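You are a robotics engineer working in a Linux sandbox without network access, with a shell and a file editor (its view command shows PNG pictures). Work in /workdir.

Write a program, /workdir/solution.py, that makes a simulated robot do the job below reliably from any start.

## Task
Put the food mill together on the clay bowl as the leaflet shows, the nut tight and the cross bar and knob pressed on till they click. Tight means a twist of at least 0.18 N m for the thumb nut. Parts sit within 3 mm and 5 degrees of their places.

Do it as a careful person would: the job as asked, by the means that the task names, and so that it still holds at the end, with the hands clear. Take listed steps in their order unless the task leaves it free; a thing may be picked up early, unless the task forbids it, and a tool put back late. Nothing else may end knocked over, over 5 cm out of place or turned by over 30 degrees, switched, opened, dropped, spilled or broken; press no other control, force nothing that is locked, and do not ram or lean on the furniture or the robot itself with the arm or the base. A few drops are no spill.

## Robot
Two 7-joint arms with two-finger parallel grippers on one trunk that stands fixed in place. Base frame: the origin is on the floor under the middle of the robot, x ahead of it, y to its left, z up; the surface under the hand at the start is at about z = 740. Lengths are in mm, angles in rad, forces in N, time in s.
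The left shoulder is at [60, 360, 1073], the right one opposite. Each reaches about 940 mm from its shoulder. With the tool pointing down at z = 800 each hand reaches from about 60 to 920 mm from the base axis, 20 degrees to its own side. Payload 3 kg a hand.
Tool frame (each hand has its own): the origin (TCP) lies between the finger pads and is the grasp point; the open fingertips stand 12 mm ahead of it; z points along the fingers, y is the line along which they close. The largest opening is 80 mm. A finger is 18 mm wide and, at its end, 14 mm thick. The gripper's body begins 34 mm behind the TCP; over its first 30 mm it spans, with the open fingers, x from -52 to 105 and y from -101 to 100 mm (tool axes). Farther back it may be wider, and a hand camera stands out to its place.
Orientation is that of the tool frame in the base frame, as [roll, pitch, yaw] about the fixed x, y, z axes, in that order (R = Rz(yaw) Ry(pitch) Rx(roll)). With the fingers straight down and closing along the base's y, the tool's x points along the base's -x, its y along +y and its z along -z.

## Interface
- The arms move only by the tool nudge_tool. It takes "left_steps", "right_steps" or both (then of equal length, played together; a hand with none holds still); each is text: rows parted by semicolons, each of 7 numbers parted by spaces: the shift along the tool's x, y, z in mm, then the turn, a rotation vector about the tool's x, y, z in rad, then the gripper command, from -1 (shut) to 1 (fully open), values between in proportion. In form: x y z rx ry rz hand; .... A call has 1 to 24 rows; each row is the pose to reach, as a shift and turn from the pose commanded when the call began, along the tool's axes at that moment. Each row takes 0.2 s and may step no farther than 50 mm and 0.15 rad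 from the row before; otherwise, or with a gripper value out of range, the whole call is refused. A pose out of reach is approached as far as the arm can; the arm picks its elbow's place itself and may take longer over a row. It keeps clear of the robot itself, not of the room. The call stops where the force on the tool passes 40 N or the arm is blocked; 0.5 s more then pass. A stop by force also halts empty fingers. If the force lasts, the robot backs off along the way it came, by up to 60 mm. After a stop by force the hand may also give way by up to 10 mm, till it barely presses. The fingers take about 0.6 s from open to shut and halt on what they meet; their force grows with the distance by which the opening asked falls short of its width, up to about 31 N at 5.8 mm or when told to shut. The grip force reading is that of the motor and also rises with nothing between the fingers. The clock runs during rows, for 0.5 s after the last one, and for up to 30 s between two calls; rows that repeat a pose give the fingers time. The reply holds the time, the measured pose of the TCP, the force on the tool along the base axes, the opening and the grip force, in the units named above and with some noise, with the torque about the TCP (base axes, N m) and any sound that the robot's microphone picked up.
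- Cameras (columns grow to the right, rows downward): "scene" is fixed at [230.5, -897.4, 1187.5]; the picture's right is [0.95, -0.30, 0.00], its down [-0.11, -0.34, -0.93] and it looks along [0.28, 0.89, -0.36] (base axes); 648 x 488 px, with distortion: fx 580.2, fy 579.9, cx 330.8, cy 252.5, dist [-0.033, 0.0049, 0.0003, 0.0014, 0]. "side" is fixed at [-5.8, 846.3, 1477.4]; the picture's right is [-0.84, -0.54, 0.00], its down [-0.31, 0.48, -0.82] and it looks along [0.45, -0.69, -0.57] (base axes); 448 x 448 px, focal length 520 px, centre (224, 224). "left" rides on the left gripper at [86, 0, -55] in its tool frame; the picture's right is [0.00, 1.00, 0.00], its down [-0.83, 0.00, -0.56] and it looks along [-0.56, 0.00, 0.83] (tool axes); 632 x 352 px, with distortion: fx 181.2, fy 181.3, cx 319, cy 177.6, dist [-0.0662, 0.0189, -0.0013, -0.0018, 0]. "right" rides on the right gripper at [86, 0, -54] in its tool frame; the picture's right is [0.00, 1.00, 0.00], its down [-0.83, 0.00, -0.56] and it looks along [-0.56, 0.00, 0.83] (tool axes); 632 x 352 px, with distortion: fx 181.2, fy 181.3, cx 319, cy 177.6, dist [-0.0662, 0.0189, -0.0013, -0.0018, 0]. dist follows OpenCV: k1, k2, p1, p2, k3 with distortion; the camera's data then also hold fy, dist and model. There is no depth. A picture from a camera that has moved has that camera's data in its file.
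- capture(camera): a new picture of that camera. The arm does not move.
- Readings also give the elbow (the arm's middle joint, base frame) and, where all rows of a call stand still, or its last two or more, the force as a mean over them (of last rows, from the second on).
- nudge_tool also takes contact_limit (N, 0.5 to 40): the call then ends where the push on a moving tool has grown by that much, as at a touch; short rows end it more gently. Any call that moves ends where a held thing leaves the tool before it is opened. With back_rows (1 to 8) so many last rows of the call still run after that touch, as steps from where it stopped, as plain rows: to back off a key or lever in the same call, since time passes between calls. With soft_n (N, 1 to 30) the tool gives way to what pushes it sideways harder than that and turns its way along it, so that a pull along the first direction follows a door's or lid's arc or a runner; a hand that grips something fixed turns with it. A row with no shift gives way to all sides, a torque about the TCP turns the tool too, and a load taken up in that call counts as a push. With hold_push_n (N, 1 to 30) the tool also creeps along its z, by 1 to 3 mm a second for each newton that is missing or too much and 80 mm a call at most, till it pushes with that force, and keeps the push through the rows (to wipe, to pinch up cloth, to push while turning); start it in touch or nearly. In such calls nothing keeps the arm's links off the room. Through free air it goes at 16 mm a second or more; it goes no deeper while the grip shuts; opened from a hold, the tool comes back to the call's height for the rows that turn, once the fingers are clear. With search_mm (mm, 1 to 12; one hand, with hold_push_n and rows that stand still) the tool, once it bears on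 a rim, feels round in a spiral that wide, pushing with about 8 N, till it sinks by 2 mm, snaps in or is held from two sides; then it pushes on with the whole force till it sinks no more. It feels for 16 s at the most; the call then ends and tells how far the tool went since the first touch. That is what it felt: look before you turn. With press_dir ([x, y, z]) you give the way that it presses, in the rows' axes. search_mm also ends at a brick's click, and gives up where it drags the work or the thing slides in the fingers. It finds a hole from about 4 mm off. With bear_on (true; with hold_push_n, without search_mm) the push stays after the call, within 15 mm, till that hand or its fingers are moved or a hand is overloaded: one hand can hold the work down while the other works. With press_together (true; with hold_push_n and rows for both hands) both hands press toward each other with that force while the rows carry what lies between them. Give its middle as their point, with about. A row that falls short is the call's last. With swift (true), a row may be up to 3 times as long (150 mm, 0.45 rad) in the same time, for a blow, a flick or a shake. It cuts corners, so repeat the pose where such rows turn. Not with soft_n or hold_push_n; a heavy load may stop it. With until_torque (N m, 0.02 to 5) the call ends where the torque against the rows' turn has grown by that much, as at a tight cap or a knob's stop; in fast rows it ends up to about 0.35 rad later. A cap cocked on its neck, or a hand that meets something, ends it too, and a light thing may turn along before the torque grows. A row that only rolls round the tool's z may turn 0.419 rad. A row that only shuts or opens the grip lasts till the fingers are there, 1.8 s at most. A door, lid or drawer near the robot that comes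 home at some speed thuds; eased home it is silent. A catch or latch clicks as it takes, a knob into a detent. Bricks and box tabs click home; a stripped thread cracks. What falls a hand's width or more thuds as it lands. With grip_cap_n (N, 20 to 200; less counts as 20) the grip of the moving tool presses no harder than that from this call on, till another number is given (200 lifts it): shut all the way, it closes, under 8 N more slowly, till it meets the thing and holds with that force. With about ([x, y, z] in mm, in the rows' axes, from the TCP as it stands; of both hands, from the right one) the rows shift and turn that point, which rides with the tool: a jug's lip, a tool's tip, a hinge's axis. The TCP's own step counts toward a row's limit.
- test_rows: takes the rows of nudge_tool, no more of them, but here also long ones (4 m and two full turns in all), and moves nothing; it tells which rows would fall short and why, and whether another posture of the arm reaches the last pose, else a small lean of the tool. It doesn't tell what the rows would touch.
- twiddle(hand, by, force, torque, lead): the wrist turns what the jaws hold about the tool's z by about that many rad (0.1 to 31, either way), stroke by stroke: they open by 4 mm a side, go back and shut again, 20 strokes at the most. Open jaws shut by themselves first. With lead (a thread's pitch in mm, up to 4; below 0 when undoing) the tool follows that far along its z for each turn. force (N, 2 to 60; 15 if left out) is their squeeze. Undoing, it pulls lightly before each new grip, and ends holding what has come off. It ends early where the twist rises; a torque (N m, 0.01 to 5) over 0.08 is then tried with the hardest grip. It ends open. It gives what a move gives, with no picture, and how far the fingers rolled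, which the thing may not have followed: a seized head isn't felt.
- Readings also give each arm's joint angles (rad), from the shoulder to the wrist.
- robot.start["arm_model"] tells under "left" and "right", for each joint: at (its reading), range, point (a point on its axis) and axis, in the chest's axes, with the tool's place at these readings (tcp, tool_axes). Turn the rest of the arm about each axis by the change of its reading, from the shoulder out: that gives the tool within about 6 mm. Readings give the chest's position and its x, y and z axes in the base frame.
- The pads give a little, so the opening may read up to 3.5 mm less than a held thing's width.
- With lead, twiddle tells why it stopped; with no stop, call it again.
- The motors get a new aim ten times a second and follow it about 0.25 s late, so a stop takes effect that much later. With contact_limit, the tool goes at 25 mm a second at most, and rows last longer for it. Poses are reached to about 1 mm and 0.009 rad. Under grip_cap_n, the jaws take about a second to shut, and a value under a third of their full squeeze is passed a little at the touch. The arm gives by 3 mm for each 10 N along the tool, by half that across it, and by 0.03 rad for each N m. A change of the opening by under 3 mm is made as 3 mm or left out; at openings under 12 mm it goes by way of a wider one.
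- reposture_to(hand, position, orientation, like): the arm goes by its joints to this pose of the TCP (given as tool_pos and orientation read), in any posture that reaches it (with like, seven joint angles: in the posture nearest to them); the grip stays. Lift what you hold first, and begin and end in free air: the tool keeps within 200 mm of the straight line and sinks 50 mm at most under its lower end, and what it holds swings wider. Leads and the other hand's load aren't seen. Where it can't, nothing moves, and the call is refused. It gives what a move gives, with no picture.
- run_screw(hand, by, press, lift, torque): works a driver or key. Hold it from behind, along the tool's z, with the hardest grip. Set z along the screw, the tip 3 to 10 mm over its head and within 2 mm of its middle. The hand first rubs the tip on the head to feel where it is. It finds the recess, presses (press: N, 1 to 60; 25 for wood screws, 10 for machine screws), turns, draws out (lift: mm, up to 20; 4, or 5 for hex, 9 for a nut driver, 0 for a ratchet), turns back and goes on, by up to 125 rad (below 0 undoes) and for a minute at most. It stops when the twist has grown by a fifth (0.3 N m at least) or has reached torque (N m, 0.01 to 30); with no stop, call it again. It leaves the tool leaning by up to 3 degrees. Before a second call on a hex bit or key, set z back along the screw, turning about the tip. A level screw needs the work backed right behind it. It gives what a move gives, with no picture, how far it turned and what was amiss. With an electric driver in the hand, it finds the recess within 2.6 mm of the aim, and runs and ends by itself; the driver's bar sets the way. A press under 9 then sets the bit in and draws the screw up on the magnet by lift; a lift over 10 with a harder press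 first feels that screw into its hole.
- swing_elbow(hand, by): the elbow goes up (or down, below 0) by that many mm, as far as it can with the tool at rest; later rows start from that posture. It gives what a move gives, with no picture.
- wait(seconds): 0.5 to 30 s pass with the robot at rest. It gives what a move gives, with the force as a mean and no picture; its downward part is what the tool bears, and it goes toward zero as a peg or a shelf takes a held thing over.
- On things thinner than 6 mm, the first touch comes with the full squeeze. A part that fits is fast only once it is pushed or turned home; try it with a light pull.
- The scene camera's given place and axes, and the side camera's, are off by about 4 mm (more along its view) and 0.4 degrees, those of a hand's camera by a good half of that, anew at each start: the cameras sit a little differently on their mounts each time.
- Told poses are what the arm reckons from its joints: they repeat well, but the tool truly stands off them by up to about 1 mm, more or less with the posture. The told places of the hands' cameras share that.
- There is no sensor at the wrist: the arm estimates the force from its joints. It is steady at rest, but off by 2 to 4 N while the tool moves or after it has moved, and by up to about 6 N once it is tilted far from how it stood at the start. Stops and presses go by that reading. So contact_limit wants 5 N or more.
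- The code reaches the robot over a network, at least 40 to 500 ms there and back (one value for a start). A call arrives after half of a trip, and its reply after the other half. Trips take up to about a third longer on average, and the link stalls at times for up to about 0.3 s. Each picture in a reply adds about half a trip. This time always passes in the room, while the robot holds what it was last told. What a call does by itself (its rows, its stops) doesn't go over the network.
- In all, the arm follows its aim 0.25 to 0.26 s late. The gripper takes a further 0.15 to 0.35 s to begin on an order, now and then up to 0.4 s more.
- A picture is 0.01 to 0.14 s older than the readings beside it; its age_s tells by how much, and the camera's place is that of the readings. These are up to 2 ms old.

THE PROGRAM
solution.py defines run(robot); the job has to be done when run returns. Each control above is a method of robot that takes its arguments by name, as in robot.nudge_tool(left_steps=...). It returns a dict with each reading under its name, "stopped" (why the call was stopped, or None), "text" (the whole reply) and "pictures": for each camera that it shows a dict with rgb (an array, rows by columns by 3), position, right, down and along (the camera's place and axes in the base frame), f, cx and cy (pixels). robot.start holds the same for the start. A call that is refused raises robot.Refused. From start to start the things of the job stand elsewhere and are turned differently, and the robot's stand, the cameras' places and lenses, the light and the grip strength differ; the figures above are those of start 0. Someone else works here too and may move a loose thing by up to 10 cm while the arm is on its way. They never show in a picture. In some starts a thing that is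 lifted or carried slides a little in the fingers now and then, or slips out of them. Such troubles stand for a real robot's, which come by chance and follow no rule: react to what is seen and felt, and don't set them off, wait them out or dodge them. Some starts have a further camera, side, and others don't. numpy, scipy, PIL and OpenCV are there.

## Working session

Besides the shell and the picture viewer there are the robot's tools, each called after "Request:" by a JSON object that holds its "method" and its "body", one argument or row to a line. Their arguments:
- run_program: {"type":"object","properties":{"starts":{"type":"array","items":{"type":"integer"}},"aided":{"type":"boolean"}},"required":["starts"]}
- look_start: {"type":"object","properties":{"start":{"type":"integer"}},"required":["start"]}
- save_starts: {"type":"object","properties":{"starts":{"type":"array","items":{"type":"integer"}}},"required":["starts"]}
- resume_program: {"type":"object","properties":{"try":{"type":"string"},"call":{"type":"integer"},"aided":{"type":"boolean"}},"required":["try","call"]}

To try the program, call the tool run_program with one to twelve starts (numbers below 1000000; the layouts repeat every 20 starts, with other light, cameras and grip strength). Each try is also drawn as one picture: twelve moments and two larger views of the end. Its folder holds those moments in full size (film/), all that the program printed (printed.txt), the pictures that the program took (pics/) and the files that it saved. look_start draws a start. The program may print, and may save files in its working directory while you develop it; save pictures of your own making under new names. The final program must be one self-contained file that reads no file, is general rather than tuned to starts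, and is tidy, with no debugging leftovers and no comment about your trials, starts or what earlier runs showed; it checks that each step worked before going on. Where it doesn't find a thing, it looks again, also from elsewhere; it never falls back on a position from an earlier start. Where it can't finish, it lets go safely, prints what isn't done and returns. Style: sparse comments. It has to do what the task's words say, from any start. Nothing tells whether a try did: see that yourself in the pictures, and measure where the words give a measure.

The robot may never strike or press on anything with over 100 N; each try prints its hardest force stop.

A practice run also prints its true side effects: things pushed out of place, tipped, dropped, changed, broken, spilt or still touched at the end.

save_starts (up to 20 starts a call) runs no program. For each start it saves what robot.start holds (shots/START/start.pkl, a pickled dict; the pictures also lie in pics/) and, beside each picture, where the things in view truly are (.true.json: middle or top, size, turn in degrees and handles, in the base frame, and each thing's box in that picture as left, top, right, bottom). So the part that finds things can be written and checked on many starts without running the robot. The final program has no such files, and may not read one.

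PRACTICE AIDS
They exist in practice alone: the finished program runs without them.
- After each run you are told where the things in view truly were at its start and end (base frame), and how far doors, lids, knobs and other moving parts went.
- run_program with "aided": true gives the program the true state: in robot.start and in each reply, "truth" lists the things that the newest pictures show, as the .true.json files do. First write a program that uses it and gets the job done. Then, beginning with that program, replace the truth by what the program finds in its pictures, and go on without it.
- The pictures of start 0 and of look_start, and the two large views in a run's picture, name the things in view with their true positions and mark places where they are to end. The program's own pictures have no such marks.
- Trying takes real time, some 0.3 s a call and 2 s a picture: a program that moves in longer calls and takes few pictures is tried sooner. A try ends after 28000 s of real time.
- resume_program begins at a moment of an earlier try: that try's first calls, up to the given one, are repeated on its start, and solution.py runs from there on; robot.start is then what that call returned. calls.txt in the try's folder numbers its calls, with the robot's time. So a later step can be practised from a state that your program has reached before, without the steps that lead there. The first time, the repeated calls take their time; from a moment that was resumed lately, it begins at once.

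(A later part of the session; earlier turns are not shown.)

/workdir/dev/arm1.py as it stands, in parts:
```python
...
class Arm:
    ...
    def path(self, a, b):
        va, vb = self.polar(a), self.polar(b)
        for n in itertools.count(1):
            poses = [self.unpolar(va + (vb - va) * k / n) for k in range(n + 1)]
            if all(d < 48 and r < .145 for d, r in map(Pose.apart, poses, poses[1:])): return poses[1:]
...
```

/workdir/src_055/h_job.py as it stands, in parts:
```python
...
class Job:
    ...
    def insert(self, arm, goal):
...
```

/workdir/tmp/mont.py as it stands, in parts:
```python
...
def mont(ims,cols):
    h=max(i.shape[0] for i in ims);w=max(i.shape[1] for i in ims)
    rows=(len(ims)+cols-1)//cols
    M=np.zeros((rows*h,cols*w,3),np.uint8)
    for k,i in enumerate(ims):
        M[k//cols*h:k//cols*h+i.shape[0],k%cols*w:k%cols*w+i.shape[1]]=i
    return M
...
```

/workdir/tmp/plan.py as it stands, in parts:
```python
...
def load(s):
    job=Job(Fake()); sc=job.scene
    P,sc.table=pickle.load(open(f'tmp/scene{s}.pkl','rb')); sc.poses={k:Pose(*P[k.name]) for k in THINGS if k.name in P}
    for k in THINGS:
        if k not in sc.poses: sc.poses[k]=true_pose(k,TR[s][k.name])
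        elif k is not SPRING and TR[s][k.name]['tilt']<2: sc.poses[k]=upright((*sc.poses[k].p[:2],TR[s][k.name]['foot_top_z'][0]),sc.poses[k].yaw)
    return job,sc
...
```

```bash
cd /workdir && cat dev/lib.py | head -60; cat dev/drop.py dev/stress.py dev/topple3.py dev/restore.py dev/fast.py; cat tmp/mont.py; python3 - <<'E'
import json,glob,re
for f in sorted(glob.glob('runs/056_start109/pics/*.json'))[95:175]:
    j=json.load(open(f)); print(f.split('/')[-1], [round(x) for x in j['position']], end=' | ')
E
```

```text
import sys,pickle,glob,time
sys.path[:0]=['/workdir/dev','/workdir/tmp']
from data import *
from mont import mont
for f in sorted(glob.glob('/workdir/src/*.py')): exec(compile(open(f).read(),f,'exec'))
np.set_printoptions(precision=2,suppress=True,linewidth=200)
def tint_of(pics):
    t=np.vstack([chroma(p['rgb'])[:222:3,::3].reshape(-1,2) for p in pics]); return np.median(t[t[:,0]<np.percentile(t[:,0],15)+.05],0)
def views_of(L,mounts=None):
    out=[]
    for cam in ('left','right'):
        E=[e for e in L if e['cam']==cam and 'p' in e]
        if not E: continue
        tint=tint_of([e['pic'] for e in E])
        bias=np.median([(camera_pose(e['pic'])@MOUNT.inv).p-e['p'] for e in E],0)
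        for e in E:
            v=View(e['pic'],(camera_pose(e['pic'])@MOUNT.inv).moved(-bias),mounts[cam] if mounts else MOUNT,e['gap'],tint); v.cam=cam; v.tag=e['tag']; out.append(v)
    return out
def overlay(v,items,c,half,n=380,gain=1.25):
    u,w=v.project(np.array(c,float)); h=half*181/max(v.pose.inv(c)[2],20); s=n/2/h
    im=cv2.warpAffine(np.ascontiguousarray(v.rgb[...,::-1]),np.array([[-1/s,0,u+h],[0,-1/s,w+h]]),(n,n),flags=cv2.INTER_CUBIC|cv2.WARP_INVERSE_MAP)
    im=np.clip(im*gain,0,255).astype(np.uint8)
    for sh,pose in items:
        P,T,ok=sh.edges(pose.inv(v.pose.p)); P=pose(P[ok])
        if len(P): P=P[v.sees(P)]
        for a,b in v.project(P): cv2.circle(im,(int(round((u+h-a)*s)),int(round((w+h-b)*s))),1,(0,0,255),-1)
    return im
def label(im,t): cv2.putText(im,t,(4,16),0,.5,(0,255,255),1); return im

def cviews(L):
    V=views_of(L); M={c:calibrate([v for v in V if v.cam==c and v.gap>79]) for c in {v.cam for v in V}}
    return views_of(L,M)
def gsolve(f,D,items,reaches,free=(0,1,5),log=True):
    """items: list of [pose, views]"""
    n=len(D); m=len(free)
    for reach in reaches:
        N=n+m*len(items); H=np.eye(N)*.02; G=np.zeros(N); sh=f(**D); alts=[f(**{**D,k:D[k]+1e-4}) for k in D]; rr=[]
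        for i,(pose,V) in enumerate(items):
            idx=np.r_[0:n,n+m*i:n+m*i+m]
            for v in V:
                eye=pose.inv(v.pose.p); P,T,ok=sh.edges(eye); ok&=v.sees(pose(P))
                if ok.sum()<5: continue
                W=pose(P[ok]); uv=v.project(W); t=unit(v.project(pose(P[ok]+.1*T[ok]))-uv); nn=np.c_[t[:,1],-t[:,0]]
                off,w=v.find_edges(uv,nn,reach); w=w/(1+(off/(reach/4))**2); J=[]
                for a in alts:
                    P2=a.edges(eye)[0]; J.append(((v.project(pose(P2[ok]))-uv)*nn).sum(1)/1e-4 if len(P2)==len(P) else 0*off)
                for k in free:
                    e=np.zeros(6); e[k]=1e-5; J.append(((v.project(pose.moved(e[:3],e[3:])(P[ok]))-uv)*nn).sum(1)/1e-5)
                J=np.array(J).T; H[np.ix_(idx,idx)]+=J.T@(J*w[:,None]); G[idx]+=J.T@(w*off); rr+=list(off[w>.1])
        x=np.linalg.solve(H,G)
        for i,k in enumerate(D): D[k]+=x[i]
        for i,it in enumerate(items): e=np.zeros(6); e[list(free)]=x[n+m*i:n+m*i+m]; it[0]=it[0].moved(e[:3],e[3:])
    if log: print({k:round(float(v),2) for k,v in D.items()},'res %.2f'%np.median(np.abs(rr)))
def tpose(t,z=740): return upright((*t['centre'][:2],z),np.radians(t['yaw']))
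def run_views(run):
    L=pickle.load(open(f'/workdir/runs/{run}/log.pkl','rb')); cal=L[-1]['arms']; out=[]
    for e in L:
        if e['tag']!='pic': continue
        m,b,t=cal[e['cam']]
        class Lazy(dict):
import random
_nudge=Arm.nudge; DROPS={}; START={}
def nudge(self, poses, **options):
    if not DROPS:
        rnd=random.Random(int(self.readings['left_tool_pos'][0]*1000+self.readings['right_tool_pos'][1]*10+self.robot.start['pictures']['left']['rgb'].sum()))
        DROPS['x']=0
        for k in DROP_KINDS: DROPS[k]=rnd.uniform(*DROP_RANGE)
    if self.load and not options and self.opening==SHUT and self.load.kind in DROPS:
        k=self.load.kind; s=START.setdefault(k,self.aim.p)
        for i,p in enumerate(poses):
            if norm(p.p-s)>DROPS[k] and not JOB[0].scene.over_bowl(p):
                d=DROPS.pop(k); poses=poses[:i+4]
                (key,rows),=self.rows(poses).items(); rows=rows.split('; ')
                rows=[r if j<i else ' '.join(r.split()[:6]+['%.3f'%((self.grip.width+8)/40-1)]) for j,r in enumerate(rows)]
                self.readings.update(self.robot.nudge_tool(**{key:'; '.join(rows)})); self.aim=self.pose
                note('INJECT',k,d,self.pose)
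                return _nudge(self,[self.aim]*3)
    return _nudge(self, poses, **options)
Arm.nudge=nudge
DROP_KINDS=(HOPPER,SIEVE,PADDLE,SPRING,BAR,CRANK,NUT,KNOB); DROP_RANGE=(60,200)
import os,re
_m=re.search(r'start(\d+)',os.getcwd()); print('cwd',os.getcwd())
STRESS=abs(1)
def run(robot,_inner=run):
    g=globals()
    if abs(robot.start['pictures']['left']['rgb'].astype(float).mean()-REF)>0.3:
        exec(open('/workdir/dev/drop.py').read(),g); exec(open('/workdir/dev/fast.py').read(),g)
        g['DROP_KINDS']=(PADDLE,SPRING,BAR,CRANK,NUT,KNOB); print('stress')
    _inner(robot)
REF=95.554954
def lay(job,kind,tilt):
    part,sc=PARTS[kind],job.scene
    job.look_closer(job.nearest_arm(sc.poses[kind].p),kind,sc.poses[kind])
    opts=[o for o in job.takings(part,sc.poses[kind]) if o.tool.R[2,0]<-0.4 and not o.grip.aslant]
    spots=[pl[0](kind.middle) for pl in itertools.islice(job.free_places(kind,LYING,sc.poses[kind].p),3)]
    cloud=sc.cloud(without=[kind])
    for o in opts[:60]:
        for spot in spots:
            for yaw in round_yaws()[::2]:
                t2=hand_pose((*spot[:2],TABLE+36),yaw,-1.1); p2=t2@o.grip.pose.inv
                if abs(p2.tilt-tilt)>0.25 or (kind is CRANK and abs(p2.R[2,0])>.1): break
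                t2=t2.raised(max(0,TABLE+3-kind.lowest(p2))); p2=t2@o.grip.pose.inv
                if strain(o.arm,t2,o.grip.opening,cloud)<4:
                    arm=o.arm; job.make_way(arm)
                    if not arm.reaches(o.tool.raised(80),o.tool,o.tool.raised(80),t2.raised(50),t2): continue
                    arm.opening=o.grip.opening; job.grasp(kind,arm,o.tool,o.grip); arm.load=part; job.lift(arm)
                    job.travel(arm,t2.raised(25)); arm.move(t2,6); job.let_go(arm,p2); return True
def topple(robot):
    job=JOB[0]=_Job(Spy(robot)); sc=job.scene; S=int(os.getcwd().split('start')[1])
    def state(kind,tag):
        if kind in sc.poses: job.look_closer(job.nearest_arm(sc.poses[kind].p),kind,sc.poses[kind])
        job.require(kind); t=TRUTH[kind.name]
        print(kind.name,tag,'true',t['tilt'],'seen %.0f'%math.degrees(sc.poses[kind].tilt),end=' | ',flush=True); return kind.posture(sc.poses[kind])
    try:
        job.require(BOWL,HOPPER); sc.hopper_yaw=job.choose_hopper_yaw()
        for kind,n in [(CRANK,1),(NUT,2),(NUT,1),(KNOB,2)]:
            try:
                job.require(kind); at=state(kind,'start')
                for _ in range(3):
                    if at!=0: break
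                    if not lay(job,kind,math.pi/2): print('no lay',end=' '); break
                    at=state(kind,'laid')
                if n==2 and at==1:
                    true=PARTS[kind]; p=sc.poses[kind]; _spot=Scene.spot
                    for _ in range(2):
                        if at!=1: break
                        q=sc.poses[kind]; H=2*kind.middle[2]+4*(kind is NUT)
                        sc.poses[kind]=q@Pose(H*UP,turn([math.pi,0,0]))
                        if kind is KNOB: sc.poses[kind]=upright((*q(kind.middle)[:2],0),heading(-q.R[:,2])-heading(kind.rests[1].R[:,2]))@kind.rests[1]
                        Scene.spot=lambda *a: True
                        try: job.bring(true)
                        finally: Scene.spot=_spot
                        at=state(kind,'wrong')
                for _ in range(5):
                    if at==STANDING: break
                    job.bring(PARTS[kind]); at=state(kind,'brought')
                print()
            except Trouble as e:
                print(kind.name,'TROUBLE',e)
                for a in job.arms:
                    if a.lost: job.look_for_lost(a)
                job.clear_hands()
        job.clear_hands()
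    finally:
        pickle.dump(LOG+[dict(tag='cal',arms={a.name:(a.mount.p,a.bias,a.tint) for a in job.arms})],open('log.pkl','wb'))
import os


run=topple
def restore(job,run,call,mill):
    L=pickle.load(open(f'/workdir/runs/{run}/log.pkl','rb')); sc=job.scene
    for a in job.arms:
        m,a.bias,a.tint=L[-1]['arms'][a.name]; a.mount=Pose(m,MOUNT.R); a.posture=vec(0,-.16,0,2.14,0,1.16,0)
    for e in L:
        if e['tag']=='pic' and e['n']<=call:
            for t in e['truth'] or []: TRUTH[NAMES[t['name']]]=t
    sc.table=pickle.load(open('/workdir/tmp/scene%d.pkl'%(int(run.split('start')[1])%20),'rb'))[1]
    for k in THINGS:
        t=TRUTH[k.name]; R=turn(np.radians(t['yaw'])*UP); p=vec(*t['centre'])-R@k.middle; p[2]=t['foot_top_z'][0]; sc.poses[k]=Pose(p,R)
    sc.mill=mill; sc.hopper_yaw=sc.poses[HOPPER].yaw
    print({k.name:fmt(p) for k,p in sc.poses.items()},file=OUT)
def _tighten(self): self.scene.fast.add(NUT); self.scene.poses[NUT]=self.scene.poses[NUT]
_Job.tighten=_tighten
_Job.centre_mill=lambda self: None
_inspect=Scene.inspect
Scene.inspect=lambda s,part,views: True if part.kind is NUT and NUT in s.fast else _inspect(s,part,views)
import pickle,cv2,numpy as np,sys
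def mont(ims,cols):
    h=max(i.shape[0] for i in ims);w=max(i.shape[1] for i in ims)
    rows=(len(ims)+cols-1)//cols
    M=np.zeros((rows*h,cols*w,3),np.uint8)
    for k,i in enumerate(ims):
        M[k//cols*h:k//cols*h+i.shape[0],k%cols*w:k%cols*w+i.shape[1]]=i
    return M
if __name__=='__main__':
    for a in range(0,20,6):
        ims=[]
        for s in range(a,min(20,a+6)):
            d=pickle.load(open(f'shots/{s}/start.pkl','rb'))
            i=d['pictures']['scene']['rgb'][...,::-1].copy()
            cv2.putText(i,str(s),(10,30),0,1,(0,255,255),2)
            ims.append(i)
        cv2.imwrite(f'tmp/m{a}.png',mont(ims,3))
377_right.json [573, -538, 1143] | 379_right.json [286, -539, 1144] | 382_right.json [448, -425, 999] | 384_right.json [437, -245, 998] | 386_right.json [442, -335, 958] | 389_left.json [386, -42, 1140] | 391_left.json [558, 62, 1141] | 393_left.json [638, 247, 1141] | 396_left.json [362, 377, 1143] | 398_left.json [284, 539, 1143] | 401_right.json [388, 44, 1143] | 403_right.json [559, -61, 1143] | 405_right.json [638, -246, 1143] | 409_right.json [363, -377, 1142] | 411_right.json [284, -539, 1142] | 416_left.json [467, 34, 1000] | 419_left.json [554, 191, 998] | 421_left.json [510, 112, 958] | 426_left.json [304, 110, 1142] | 428_left.json [604, 131, 1143] | 430_left.json [684, 431, 1143] | 432_left.json [570, 541, 1143] | 435_left.json [283, 540, 1143] | 438_right.json [304, -110, 1143] | 440_right.json [605, -129, 1144] | 442_right.json [684, -429, 1142] | 444_right.json [573, -540, 1143] | 446_right.json [284, -539, 1143] | 449_right.json [447, -425, 999] | 452_right.json [436, -246, 1000] | 454_right.json [441, -336, 959] | 457_left.json [304, 110, 1142] | 460_left.json [604, 130, 1142] | 462_left.json [684, 430, 1142] | 464_left.json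 [573, 541, 1142] | 466_left.json [285, 541, 1141] | 469_right.json [306, -109, 1143] | 471_right.json [607, -130, 1144] | 473_right.json [685, -431, 1143] | 476_right.json [572, -541, 1143] | 478_right.json [285, -539, 1143] | 481_right.json [446, -425, 998] | 483_right.json [436, -246, 998] | 485_right.json [441, -336, 958] | 488_left.json [387, -42, 1143] | 490_left.json [558, 64, 1143] | 493_left.json [637, 249, 1142] | 495_left.json [363, 379, 1142] | 497_left.json [284, 542, 1142] | 500_right.json [389, 43, 1143] | 502_right.json [559, -63, 1143] | 504_right.json [638, -248, 1143] | 506_right.json [362, -378, 1143] | 508_right.json [284, -539, 1143] | 512_left.json [466, 33, 998] | 514_left.json [553, 191, 998] | 516_left.json [510, 111, 958] | 521_left.json [304, 111, 1142] | 524_left.json [604, 131, 1143] | 526_left.json [684, 431, 1144] | 528_left.json [571, 541, 1143] | 530_left.json [284, 540, 1143] | 533_right.json [306, -110, 1143] | 535_right.json [606, -131, 1143] | 537_right.json [685, -430, 1143] | 540_right.json [572, -541, 1144] | 542_right.json [284, -539, 1144] | 545_right.json [448, -425, 999] | 547_right.json [436, -246, 999] | 549_right.json [442, -336, 959] | 552_left.json [304, 111, 1143] | 554_left.json [603, 131, 1144] | 556_left.json [684, 431, 1143] | 558_left.json [572, 541, 1143] | 560_left.json [283, 540, 1142] | 564_right.json [306, -109, 1143] | 566_right.json [607, -130, 1144] | 568_right.json [685, -431, 1143] | 570_right.json [573, -540, 1143] | 572_right.json [285, -539, 1144] | 
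```

```bash
cd /workdir && python3 - <<'E'
import json,glob,re,sys,cv2
sys.path.insert(0,'tmp')
from mont import mont
F=sorted(glob.glob('runs/056_start109/pics/*.json'))
for f in F[62:92]:
    j=json.load(open(f)); print(f.split('/')[-1][:-5], [round(x) for x in j['position']], end=' | ')
E
grep -n "" runs/056_start109/calls.txt | sed -n 255,345p | cut -d: -f2 | tr '\n' ';'; sed -n 1,80p runs/055_start103/../../dev/land.py
```

```text
254_left [402, -31, 958] | 260_right [502, -171, 910] | 262_right [433, -170, 910] | 264_right [468, -171, 871] | 274_right [529, -104, 852] | 282_right [649, -148, 893] | 285_right [580, -148, 893] | 287_right [614, -148, 853] | 295_right [564, 46, 986] | 297_right [501, 44, 986] | 299_right [532, 45, 978] | 309_right [498, 34, 1022] | 311_right [568, 34, 1022] | 315_right [526, -264, 892] | 318_right [544, -196, 892] | 320_right [535, -230, 852] | 330_right [595, -185, 998] | 332_right [514, -25, 998] | 334_right [555, -105, 958] | 339_right [673, -126, 940] | 341_right [612, -162, 940] | 343_right [643, -144, 901] | 353_right [589, -228, 998] | 355_right [517, -63, 998] | 357_right [553, -146, 958] | 360_left [305, 110, 1141] | 362_left [605, 130, 1141] | 364_left [684, 430, 1142] | 366_left [573, 540, 1143] | 368_left [285, 540, 1143] | 255 574.3 s capture;256 576.5 s nudge_tool;257 576.9 s capture;258 578.9 s nudge_tool;259 579.3 s capture;260 582.6 s nudge_tool;261 583.9 s nudge_tool;262 585.2 s nudge_tool;263 586.5 s nudge_tool;264 590.4 s nudge_tool;265 592.6 s nudge_tool;266 594.4 s nudge_tool;267 596.3 s nudge_tool;268 596.7 s capture;269 598.7 s nudge_tool;270 599.0 s capture;271 602.6 s test_rows;272 607.4 s nudge_tool;273 611.9 s nudge_tool;274 612.2 s capture;275 614.2 s nudge_tool;276 614.6 s capture;277 616.6 s nudge_tool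;278 617.0 s capture;279 619.5 s nudge_tool;280 620.9 s nudge_tool;281 622.2 s nudge_tool;282 624.9 s nudge_tool;283 626.6 s nudge_tool;284 628.5 s nudge_tool;285 632.1 s nudge_tool;286 633.9 s nudge_tool;287 636.0 s nudge_tool;288 636.4 s capture;289 639.1 s nudge_tool;290 639.5 s capture;291 641.9 s nudge_tool;292 642.3 s capture;293 651.9 s test_rows;294 656.4 s nudge_tool;295 660.7 s nudge_tool;296 661.2 s capture;297 663.2 s nudge_tool;298 663.5 s capture;299 665.6 s nudge_tool;300 666.0 s capture;301 668.3 s nudge_tool;302 669.6 s nudge_tool;303 672.4 s nudge_tool;304 674.0 s nudge_tool;305 676.0 s nudge_tool;306 680.4 s nudge_tool;307 682.1 s nudge_tool;308 687.8 s nudge_tool;309 688.1 s capture;310 690.9 s nudge_tool;311 691.3 s capture;312 693.7 s nudge_tool;313 694.1 s capture;314 700.3 s nudge_tool;315 704.2 s nudge_tool;316 704.6 s capture;317 707.9 s nudge_tool;318 708.3 s capture;319 711.7 s nudge_tool;320 712.1 s capture;321 717.6 s nudge_tool;322 718.0 s capture;323 723.0 s nudge_tool;324 723.5 s capture;325 727.9 s nudge_tool;326 728.3 s capture;327 731.6 s nudge_tool;328 732.0 s capture;329 735.4 s nudge_tool;330 735.8 s capture;331 741.3 s nudge_tool;332 741.7 s capture;333 746.8 s nudge_tool;334 747.2 s capture;335 768.0 s nudge_tool;336 768.4 s capture;337 771.0 s nudge_tool;338 771.4 s capture;339 773.8 s nudge_tool;340 774.2 s capture;341 778.7 s nudge_tool;342 783.7 s nudge_tool;343 784.1 s capture;344 789.6 s nudge_tool;345 790.0 s capture;FAKE=[]; _cloud=Scene.cloud
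def cloud(self, near=None, without=(), poses=None):
    return np.vstack([_cloud(self,near,without,poses)]+FAKE)
DROP_RANGE=(45,190)
def run(robot):
    job=JOB[0]=_Job(Spy(robot)); sc=job.scene; F=open('x.txt','w')
    try:
        job.require(BOWL,HOPPER); sc.hopper_yaw=job.choose_hopper_yaw()
        mill={BOWL: upright(sc.poses[BOWL].p, sc.hopper_yaw)}
        for kind,part in PARTS.items(): mill[kind]=mill[part.base]@part.seat
        order=list(PARTS); Scene.cloud=cloud
        Scene.seats=lambda self,part:[mill[part.kind]@upright((0,0,0),2*math.pi*k/part.kind.turns) for k in range(part.kind.turns)]
        for kind in reversed(order):
            part=PARTS[kind]; FAKE[:]=[mill[k](k.bulk) for k in order[:order.index(kind)]]
            try:
                _,arm,tool,grip,goal=job.approach(part)
                job.grasp(kind,arm,tool,grip); arm.load=part; arm.move(arm.aim.raised(25),6)
                top=np.vstack(FAKE+[mill[BOWL](BOWL.bulk)])[:,2].max()
                job.travel(arm,(goal@arm.held.inv).raised(35 if on_table(goal) else max(part.lead,top-goal.p[2])+26))
                print(kind.name,'not dropped',file=F,flush=True); job.put_aside(arm)
            except Slip:
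                arm=[a for a in job.arms if a.lost][0]; z=(arm.pose@arm.held).p[2]-TABLE; n0=NCALL[0]
                sc.poses[kind]=arm.pose@arm.held
                if sc.over_bowl(sc.poses[kind]): print(kind.name,'over bowl',file=F,flush=True); break
                job.look_for_lost(arm)
                if kind not in sc.poses: job.survey()
                t=TRUTH[kind.name]
                try: o=job.plan(part); p='plan %.1f %s'%(o.cost,'relay' if on_table(o.goal) else 'direct')
                except (Trouble,KeyError) as e: p='NOPLAN'
                LOG.append(dict(tag='landed',kind=kind.name,n0=n0,n=NCALL[0],truth=dict(TRUTH),poses={k.name:(v.p,v.R) for k,v in sc.poses.items()},table=sc.table,yaw=sc.hopper_yaw))
                print('%-6s from %3.0f | tilt %3s z %s r %.0f |'%(kind.name,z,t['tilt'],[int(v) for v in t['foot_top_z']],norm(np.array(t['centre'][:2])-mill[BOWL].p[:2])),
                      ('seen tilt %.0f d %.0f'%(math.degrees(sc.poses[kind].tilt),norm(sc.poses[kind](kind.middle)-t['centre'])) if kind in sc.poses else 'NOT FOUND'),p,file=F,flush=True)
            except Trouble as e:
                print(kind.name,'trouble',e,file=F,flush=True); job.clear_hands()
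    finally:
        pickle.dump(LOG+[dict(tag='cal',arms={a.name:(a.mount.p,a.bias,a.tint) for a in job.arms})],open('log.pkl','wb'))
```

```bash
cd /workdir && python3 - <<'E'
import json,glob,re,sys,cv2
sys.path.insert(0,'tmp')
from mont import mont
ims=[]
for n in ('334_right','357_right','401_right','403_right','416_left','421_left'):
    i=cv2.imread(f'runs/056_start109/pics/{n}.png'); i=cv2.rotate(i,cv2.ROTATE_180); cv2.putText(i,n,(5,20),0,.6,(0,255,255),2); ims.append(i)
cv2.imwrite('tmp/a.png',mont(ims,2))
E
```

```text
(no output)
```

View /workdir/tmp/a.png

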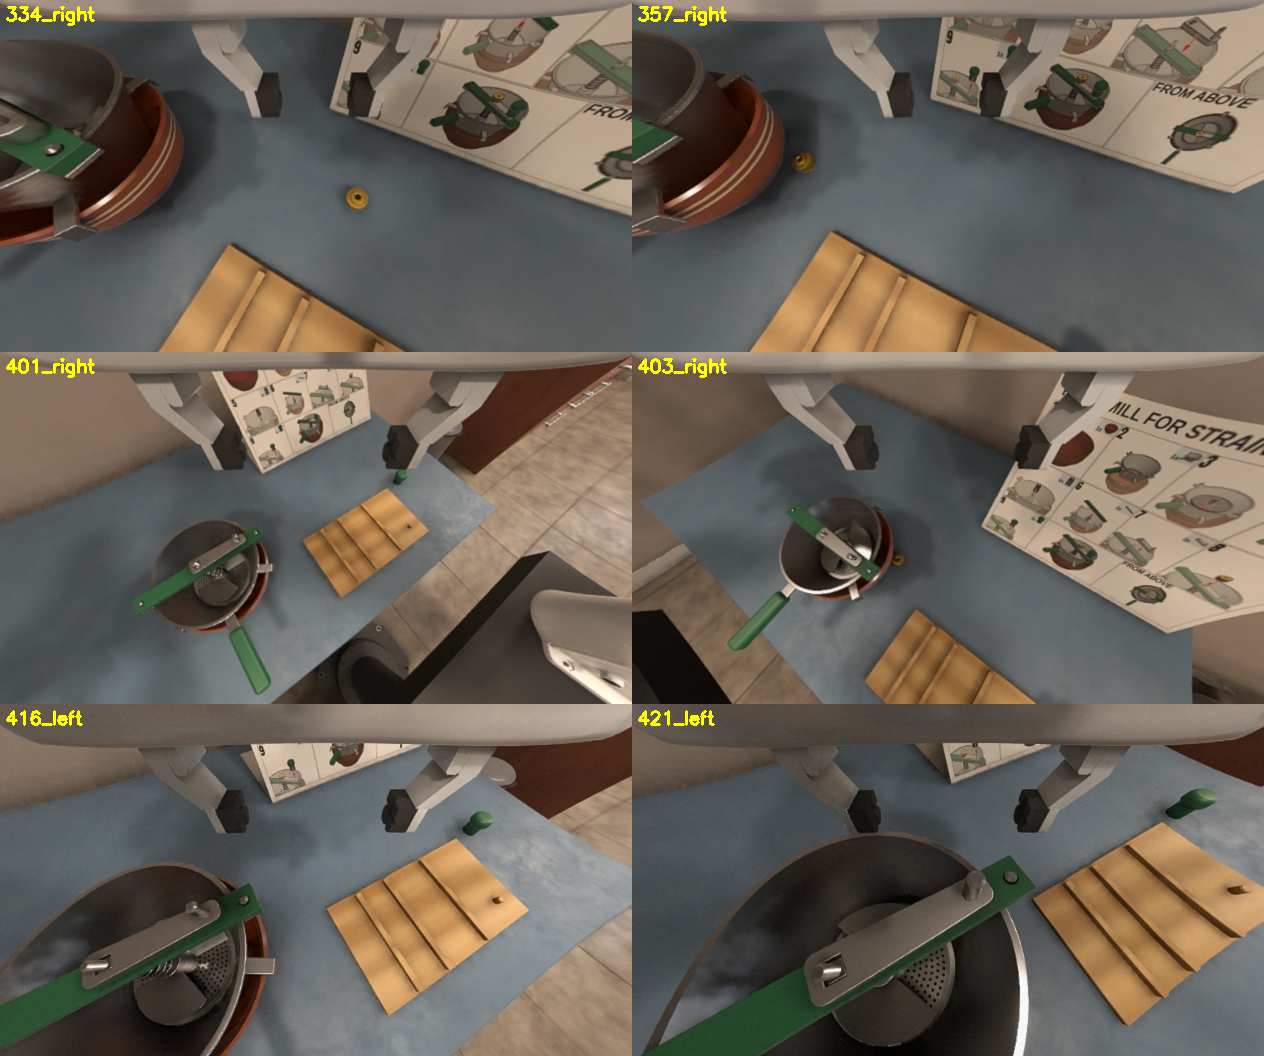

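View /workdir/runs/056_start111/film.png

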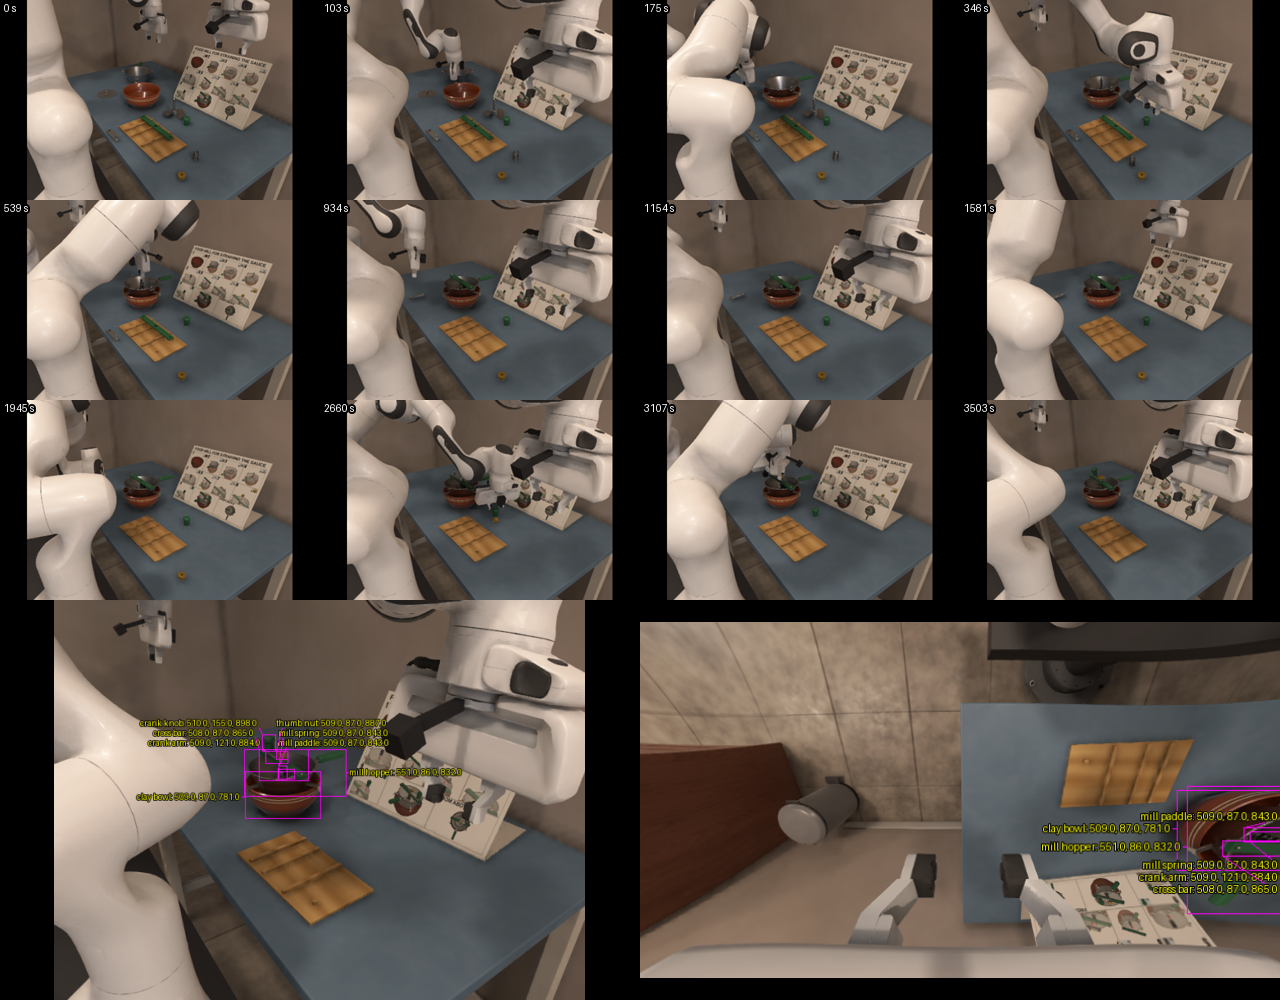

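```bash
cd /workdir && cat runs/056_start111/printed.txt; python3 - <<'E'
import json,glob,re,sys,cv2
F=sorted(glob.glob('runs/056_start111/pics/*.json'),key=lambda f:int(f.split('/')[-1].split('_')[0]))
print(len(F))
for f in F[60:]:
    j=json.load(open(f)); p=[round(x) for x in j['position']]
    if p[2]<1120: print(f.split('/')[-1][:-5].replace('_left','L').replace('_right','R'), *p, end=' | ')
    else: print('.',end='')
E
```

```text
Trying again: the spring slipped out of the fingers.
Trying again: the crank slipped out of the fingers.
Trying again: the crank has shifted in the fingers.
Trying again: the crank does not go on.
Trying again: the crank does not go on.
Trying again: the crank has shifted in the fingers.
Trying again: the fingers missed the crank.
Trying again: the crank does not stay in its place.
Trying again: the nut slipped out of the fingers.
Trying again: the nut does not stay in its place.
The food mill stands assembled on the bowl.
326
254R 247 291 900 | 256R 256 258 860 | 266R 602 96 994 | 268R 585 34 994 | 270R 594 66 986 | 282R 584 31 982 | 284R 602 98 982 | 292L 398 -68 908 | 294L 468 -64 908 | 296L 432 -65 868 | 304L 479 172 986 | 306L 543 172 986 | 308L 511 172 978 | 319L 546 173 1005 | 321L 476 173 1005 | 327L 310 -164 876 | 329L 244 -175 877 | 331L 278 -173 836 | 343L 170 -56 998 | 345L 329 30 998 | 347L 249 -13 957 | 356R 261 44 863 | 358R 331 36 862 | 360R 296 40 823 | 368L 264 -4 924 | 371L 334 -12 925 | 373L 299 -8 885 | 383L 544 81 1018 | 385L 480 80 1019 | 387L 512 80 1011 | 426L 544 81 1021 | 428L 480 81 1021 | 430L 512 80 1012 | 434L 331 282 915 | ..........463L 242 212 998 | 465L 289 385 997 | 467L 266 298 957 | 472R 235 302 895 | 474R 270 362 895 | 476R 253 332 855 | 485R 545 42 1004 | 487R 481 42 1004 | 490R 513 41 997 | 529R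 545 44 1005 | 531R 481 43 1004 | 533R 513 43 996 | 574R 263 302 862 | ..........605R 240 283 900 | 607R 269 347 900 | 610R 255 315 860 | 613R 234 275 899 | 615R 253 342 899 | 617R 243 309 859 | 626R 545 42 1002 | 628R 481 41 1002 | 630R 513 41 994 | 669R 546 43 1003 | 671R 482 42 1002 | 673R 514 42 994 | 713R 258 301 859 | ..........745L 451 269 884 | 747L 424 204 885 | 749L 438 236 845 | 760L 480 229 968 | 762L 544 230 967 | 764L 512 230 960 | 768L 439 253 825 | ..........801R 370 183 918 | 803R 274 136 917 | 805R 336 192 878 | ..........842R 427 293 925 | 844R 410 225 924 | 846R 418 259 885 | 853R 384 365 842 | 863R 320 183 893 | 865R 259 217 892 | 867R 289 200 853 | 872R 367 381 891 | 874R 427 344 891 | 876R 398 362 851 | 885R 373 191 842 | 897L 433 332 855 | 899L 466 270 875 | 901L 449 301 815 | 908R 403 208 892 | 910R 341 174 892 | 912R 372 191 852 | 919R 258 233 841 | 928R 277 82 855 | 930R 217 119 855 | 932R 247 100 815 | 936R 255 196 891 | 938R 292 256 891 | 940R 274 226 851 | 948R 254 187 843 | 956R 331 64 865 | 958R 261 67 855 | 960R 296 66 815 | 964R 252 152 891 | 966R 254 222 891 | 968R 254 188 851 | 977R 260 249 842 | 985R 387 182 855 | 987R 326 149 855 | 989R 356 166 815 | 993R 398 363 896 | 995R 432 301 896 | 997R 414 331 855 | 1005R 255 319 846 | 1016L 394 374 855 | 1018L 454 337 854 | 1020L 424 355 814 | 1030L 301 314 900 | ..........1062R 336 188 896 | 1064R 251 158 896 | 1066R 303 200 856 | 1074R 544 29 986 | 1076R 480 29 986 | 1078R 513 29 978 | 1087R 478 36 1023 | 1089R 548 37 1024 | 1093R 464 -406 876 | 1095R 446 -474 876 | 1097R 456 -440 836 | 1108R 496 -265 998 | 1110R 424 -100 998 | 1112R 460 -183 958 | 1115R 489 -226 909 | 1117R 489 -156 909 | 1119R 488 -191 869 | 1129R 603 -187 858 | 1136R 638 -178 907 | 1138R 569 -196 907 | 1140R 603 -188 868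 | 1147R 603 -187 857 | 1154R 666 -141 908 | 1156R 616 -190 907 | 1158R 640 -165 867 | 1165R 622 -179 858 | 1172R 591 -197 907 | 1174R 524 -178 908 | 1176R 557 -188 868 | 1183R 602 -188 858 | 1191R 488 -92 907 | 1193R 524 -32 907 | 1195R 506 -62 868 | 1202R 603 -188 858 | 1209R 672 -94 908 | 1211R 654 -161 908 | 1213R 663 -127 868 | 1221R 624 -178 857 | 1231L 564 -26 923 | 1233L 631 -44 923 | 1235L 597 -35 882 | 1244L 517 -68 874 | ..........1275R 472 -209 892 | 1277R 451 -142 903 | 1279R 461 -176 852 | 1288R 251 280 843 | 1300L 445 316 852 | 1302L 445 246 851 | 1304L 445 281 812 | 1314L 425 265 893 | 1322L 356 316 893 | 1324L 405 366 893 | 1326L 380 341 853 | 1335L 552 173 990 | 1337L 597 127 991 | 1339L 574 149 982 | 1348L 598 126 1032 | 1350L 549 175 1032 | 1588R 545 72 1028 | 1590R 481 71 1029 | 1592R 513 71 1018 | 1594R 476 6 1032 | 1596R 546 7 1032 | 1602L 526 -41 926 | 1604L 594 -23 925 | 1606L 560 -32 885 | 1612L 463 224 1024 | 1614L 524 240 1024 | 1616L 494 232 1016 | 1626L 529 241 1054 | 1628L 461 223 1054 | 1632L 428 129 1028 | 1634L 428 193 1027 | 1636L 428 161 1018 | 1648L 425 128 1029 | 1650L 424 192 1028 | 1652L 424 160 1018 | 1657R 618 8 997 | 1659R 399 7 997 | 1661R 508 7 996 | 1672R 618 3 996 | 1674R 399 2 996 | 1676R 509 2 996 | 
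```

```bash
cd /workdir && python3 - <<'E'
import json,glob,re,sys,cv2
sys.path.insert(0,'tmp')
from mont import mont
ims=[]
for n in '331L 347L 360R 373L 387L 434L 467L 476R 490R 574R 617R 630R 749L 764L 805R 846R 867R 876R 901L 912R 932R 940R 960R 968R 989R 997R 1020L 1066R'.split():
    f=n[:-1]+('_left' if n[-1]=='L' else '_right')
    i=cv2.imread(f'runs/056_start111/pics/{f}.png'); i=cv2.rotate(i,cv2.ROTATE_180)[40:270,186:446].copy(); cv2.putText(i,n,(5,20),0,.6,(0,255,255),2); ims.append(i)
cv2.imwrite('tmp/a.png',mont(ims,6))
E
```

```text
(no output)
```

View /workdir/tmp/a.png

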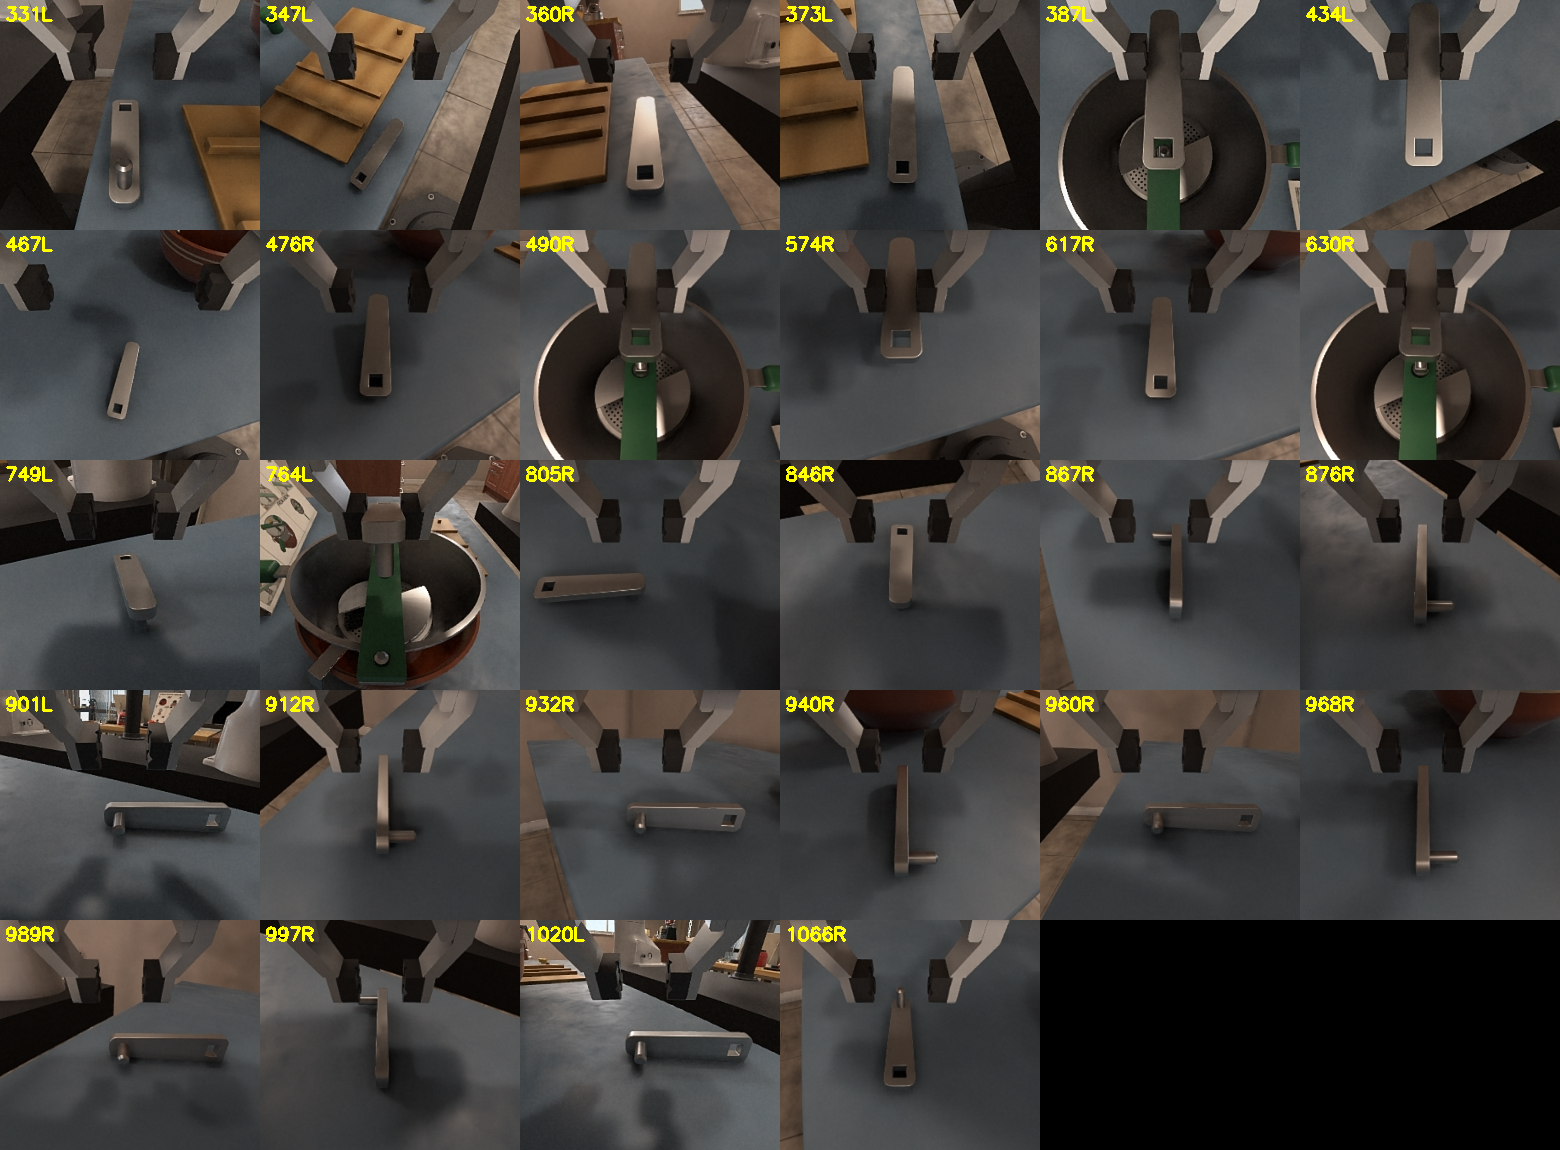

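```bash
cd /workdir && python3 - <<'E'
import json,glob,re,sys,cv2
sys.path.insert(0,'tmp')
from mont import mont
ims=[]
for n in '1112R 1119R 1129R 1140R 1147R 1158R 1165R 1176R 1183R 1195R 1202R 1213R 1221R 1235L 1244L 1279R 1288R 1304L 1314L 1326L'.split():
    f=n[:-1]+('_left' if n[-1]=='L' else '_right')
    i=cv2.imread(f'runs/056_start111/pics/{f}.png'); i=cv2.resize(cv2.rotate(i,cv2.ROTATE_180)[60:210,241:391].copy(),None,fx=2,fy=2,interpolation=cv2.INTER_CUBIC); cv2.putText(i,n,(5,20),0,.6,(0,255,255),2); ims.append(i)
cv2.imwrite('tmp/a.png',mont(ims,5))
E
```

```text
(no output)
```

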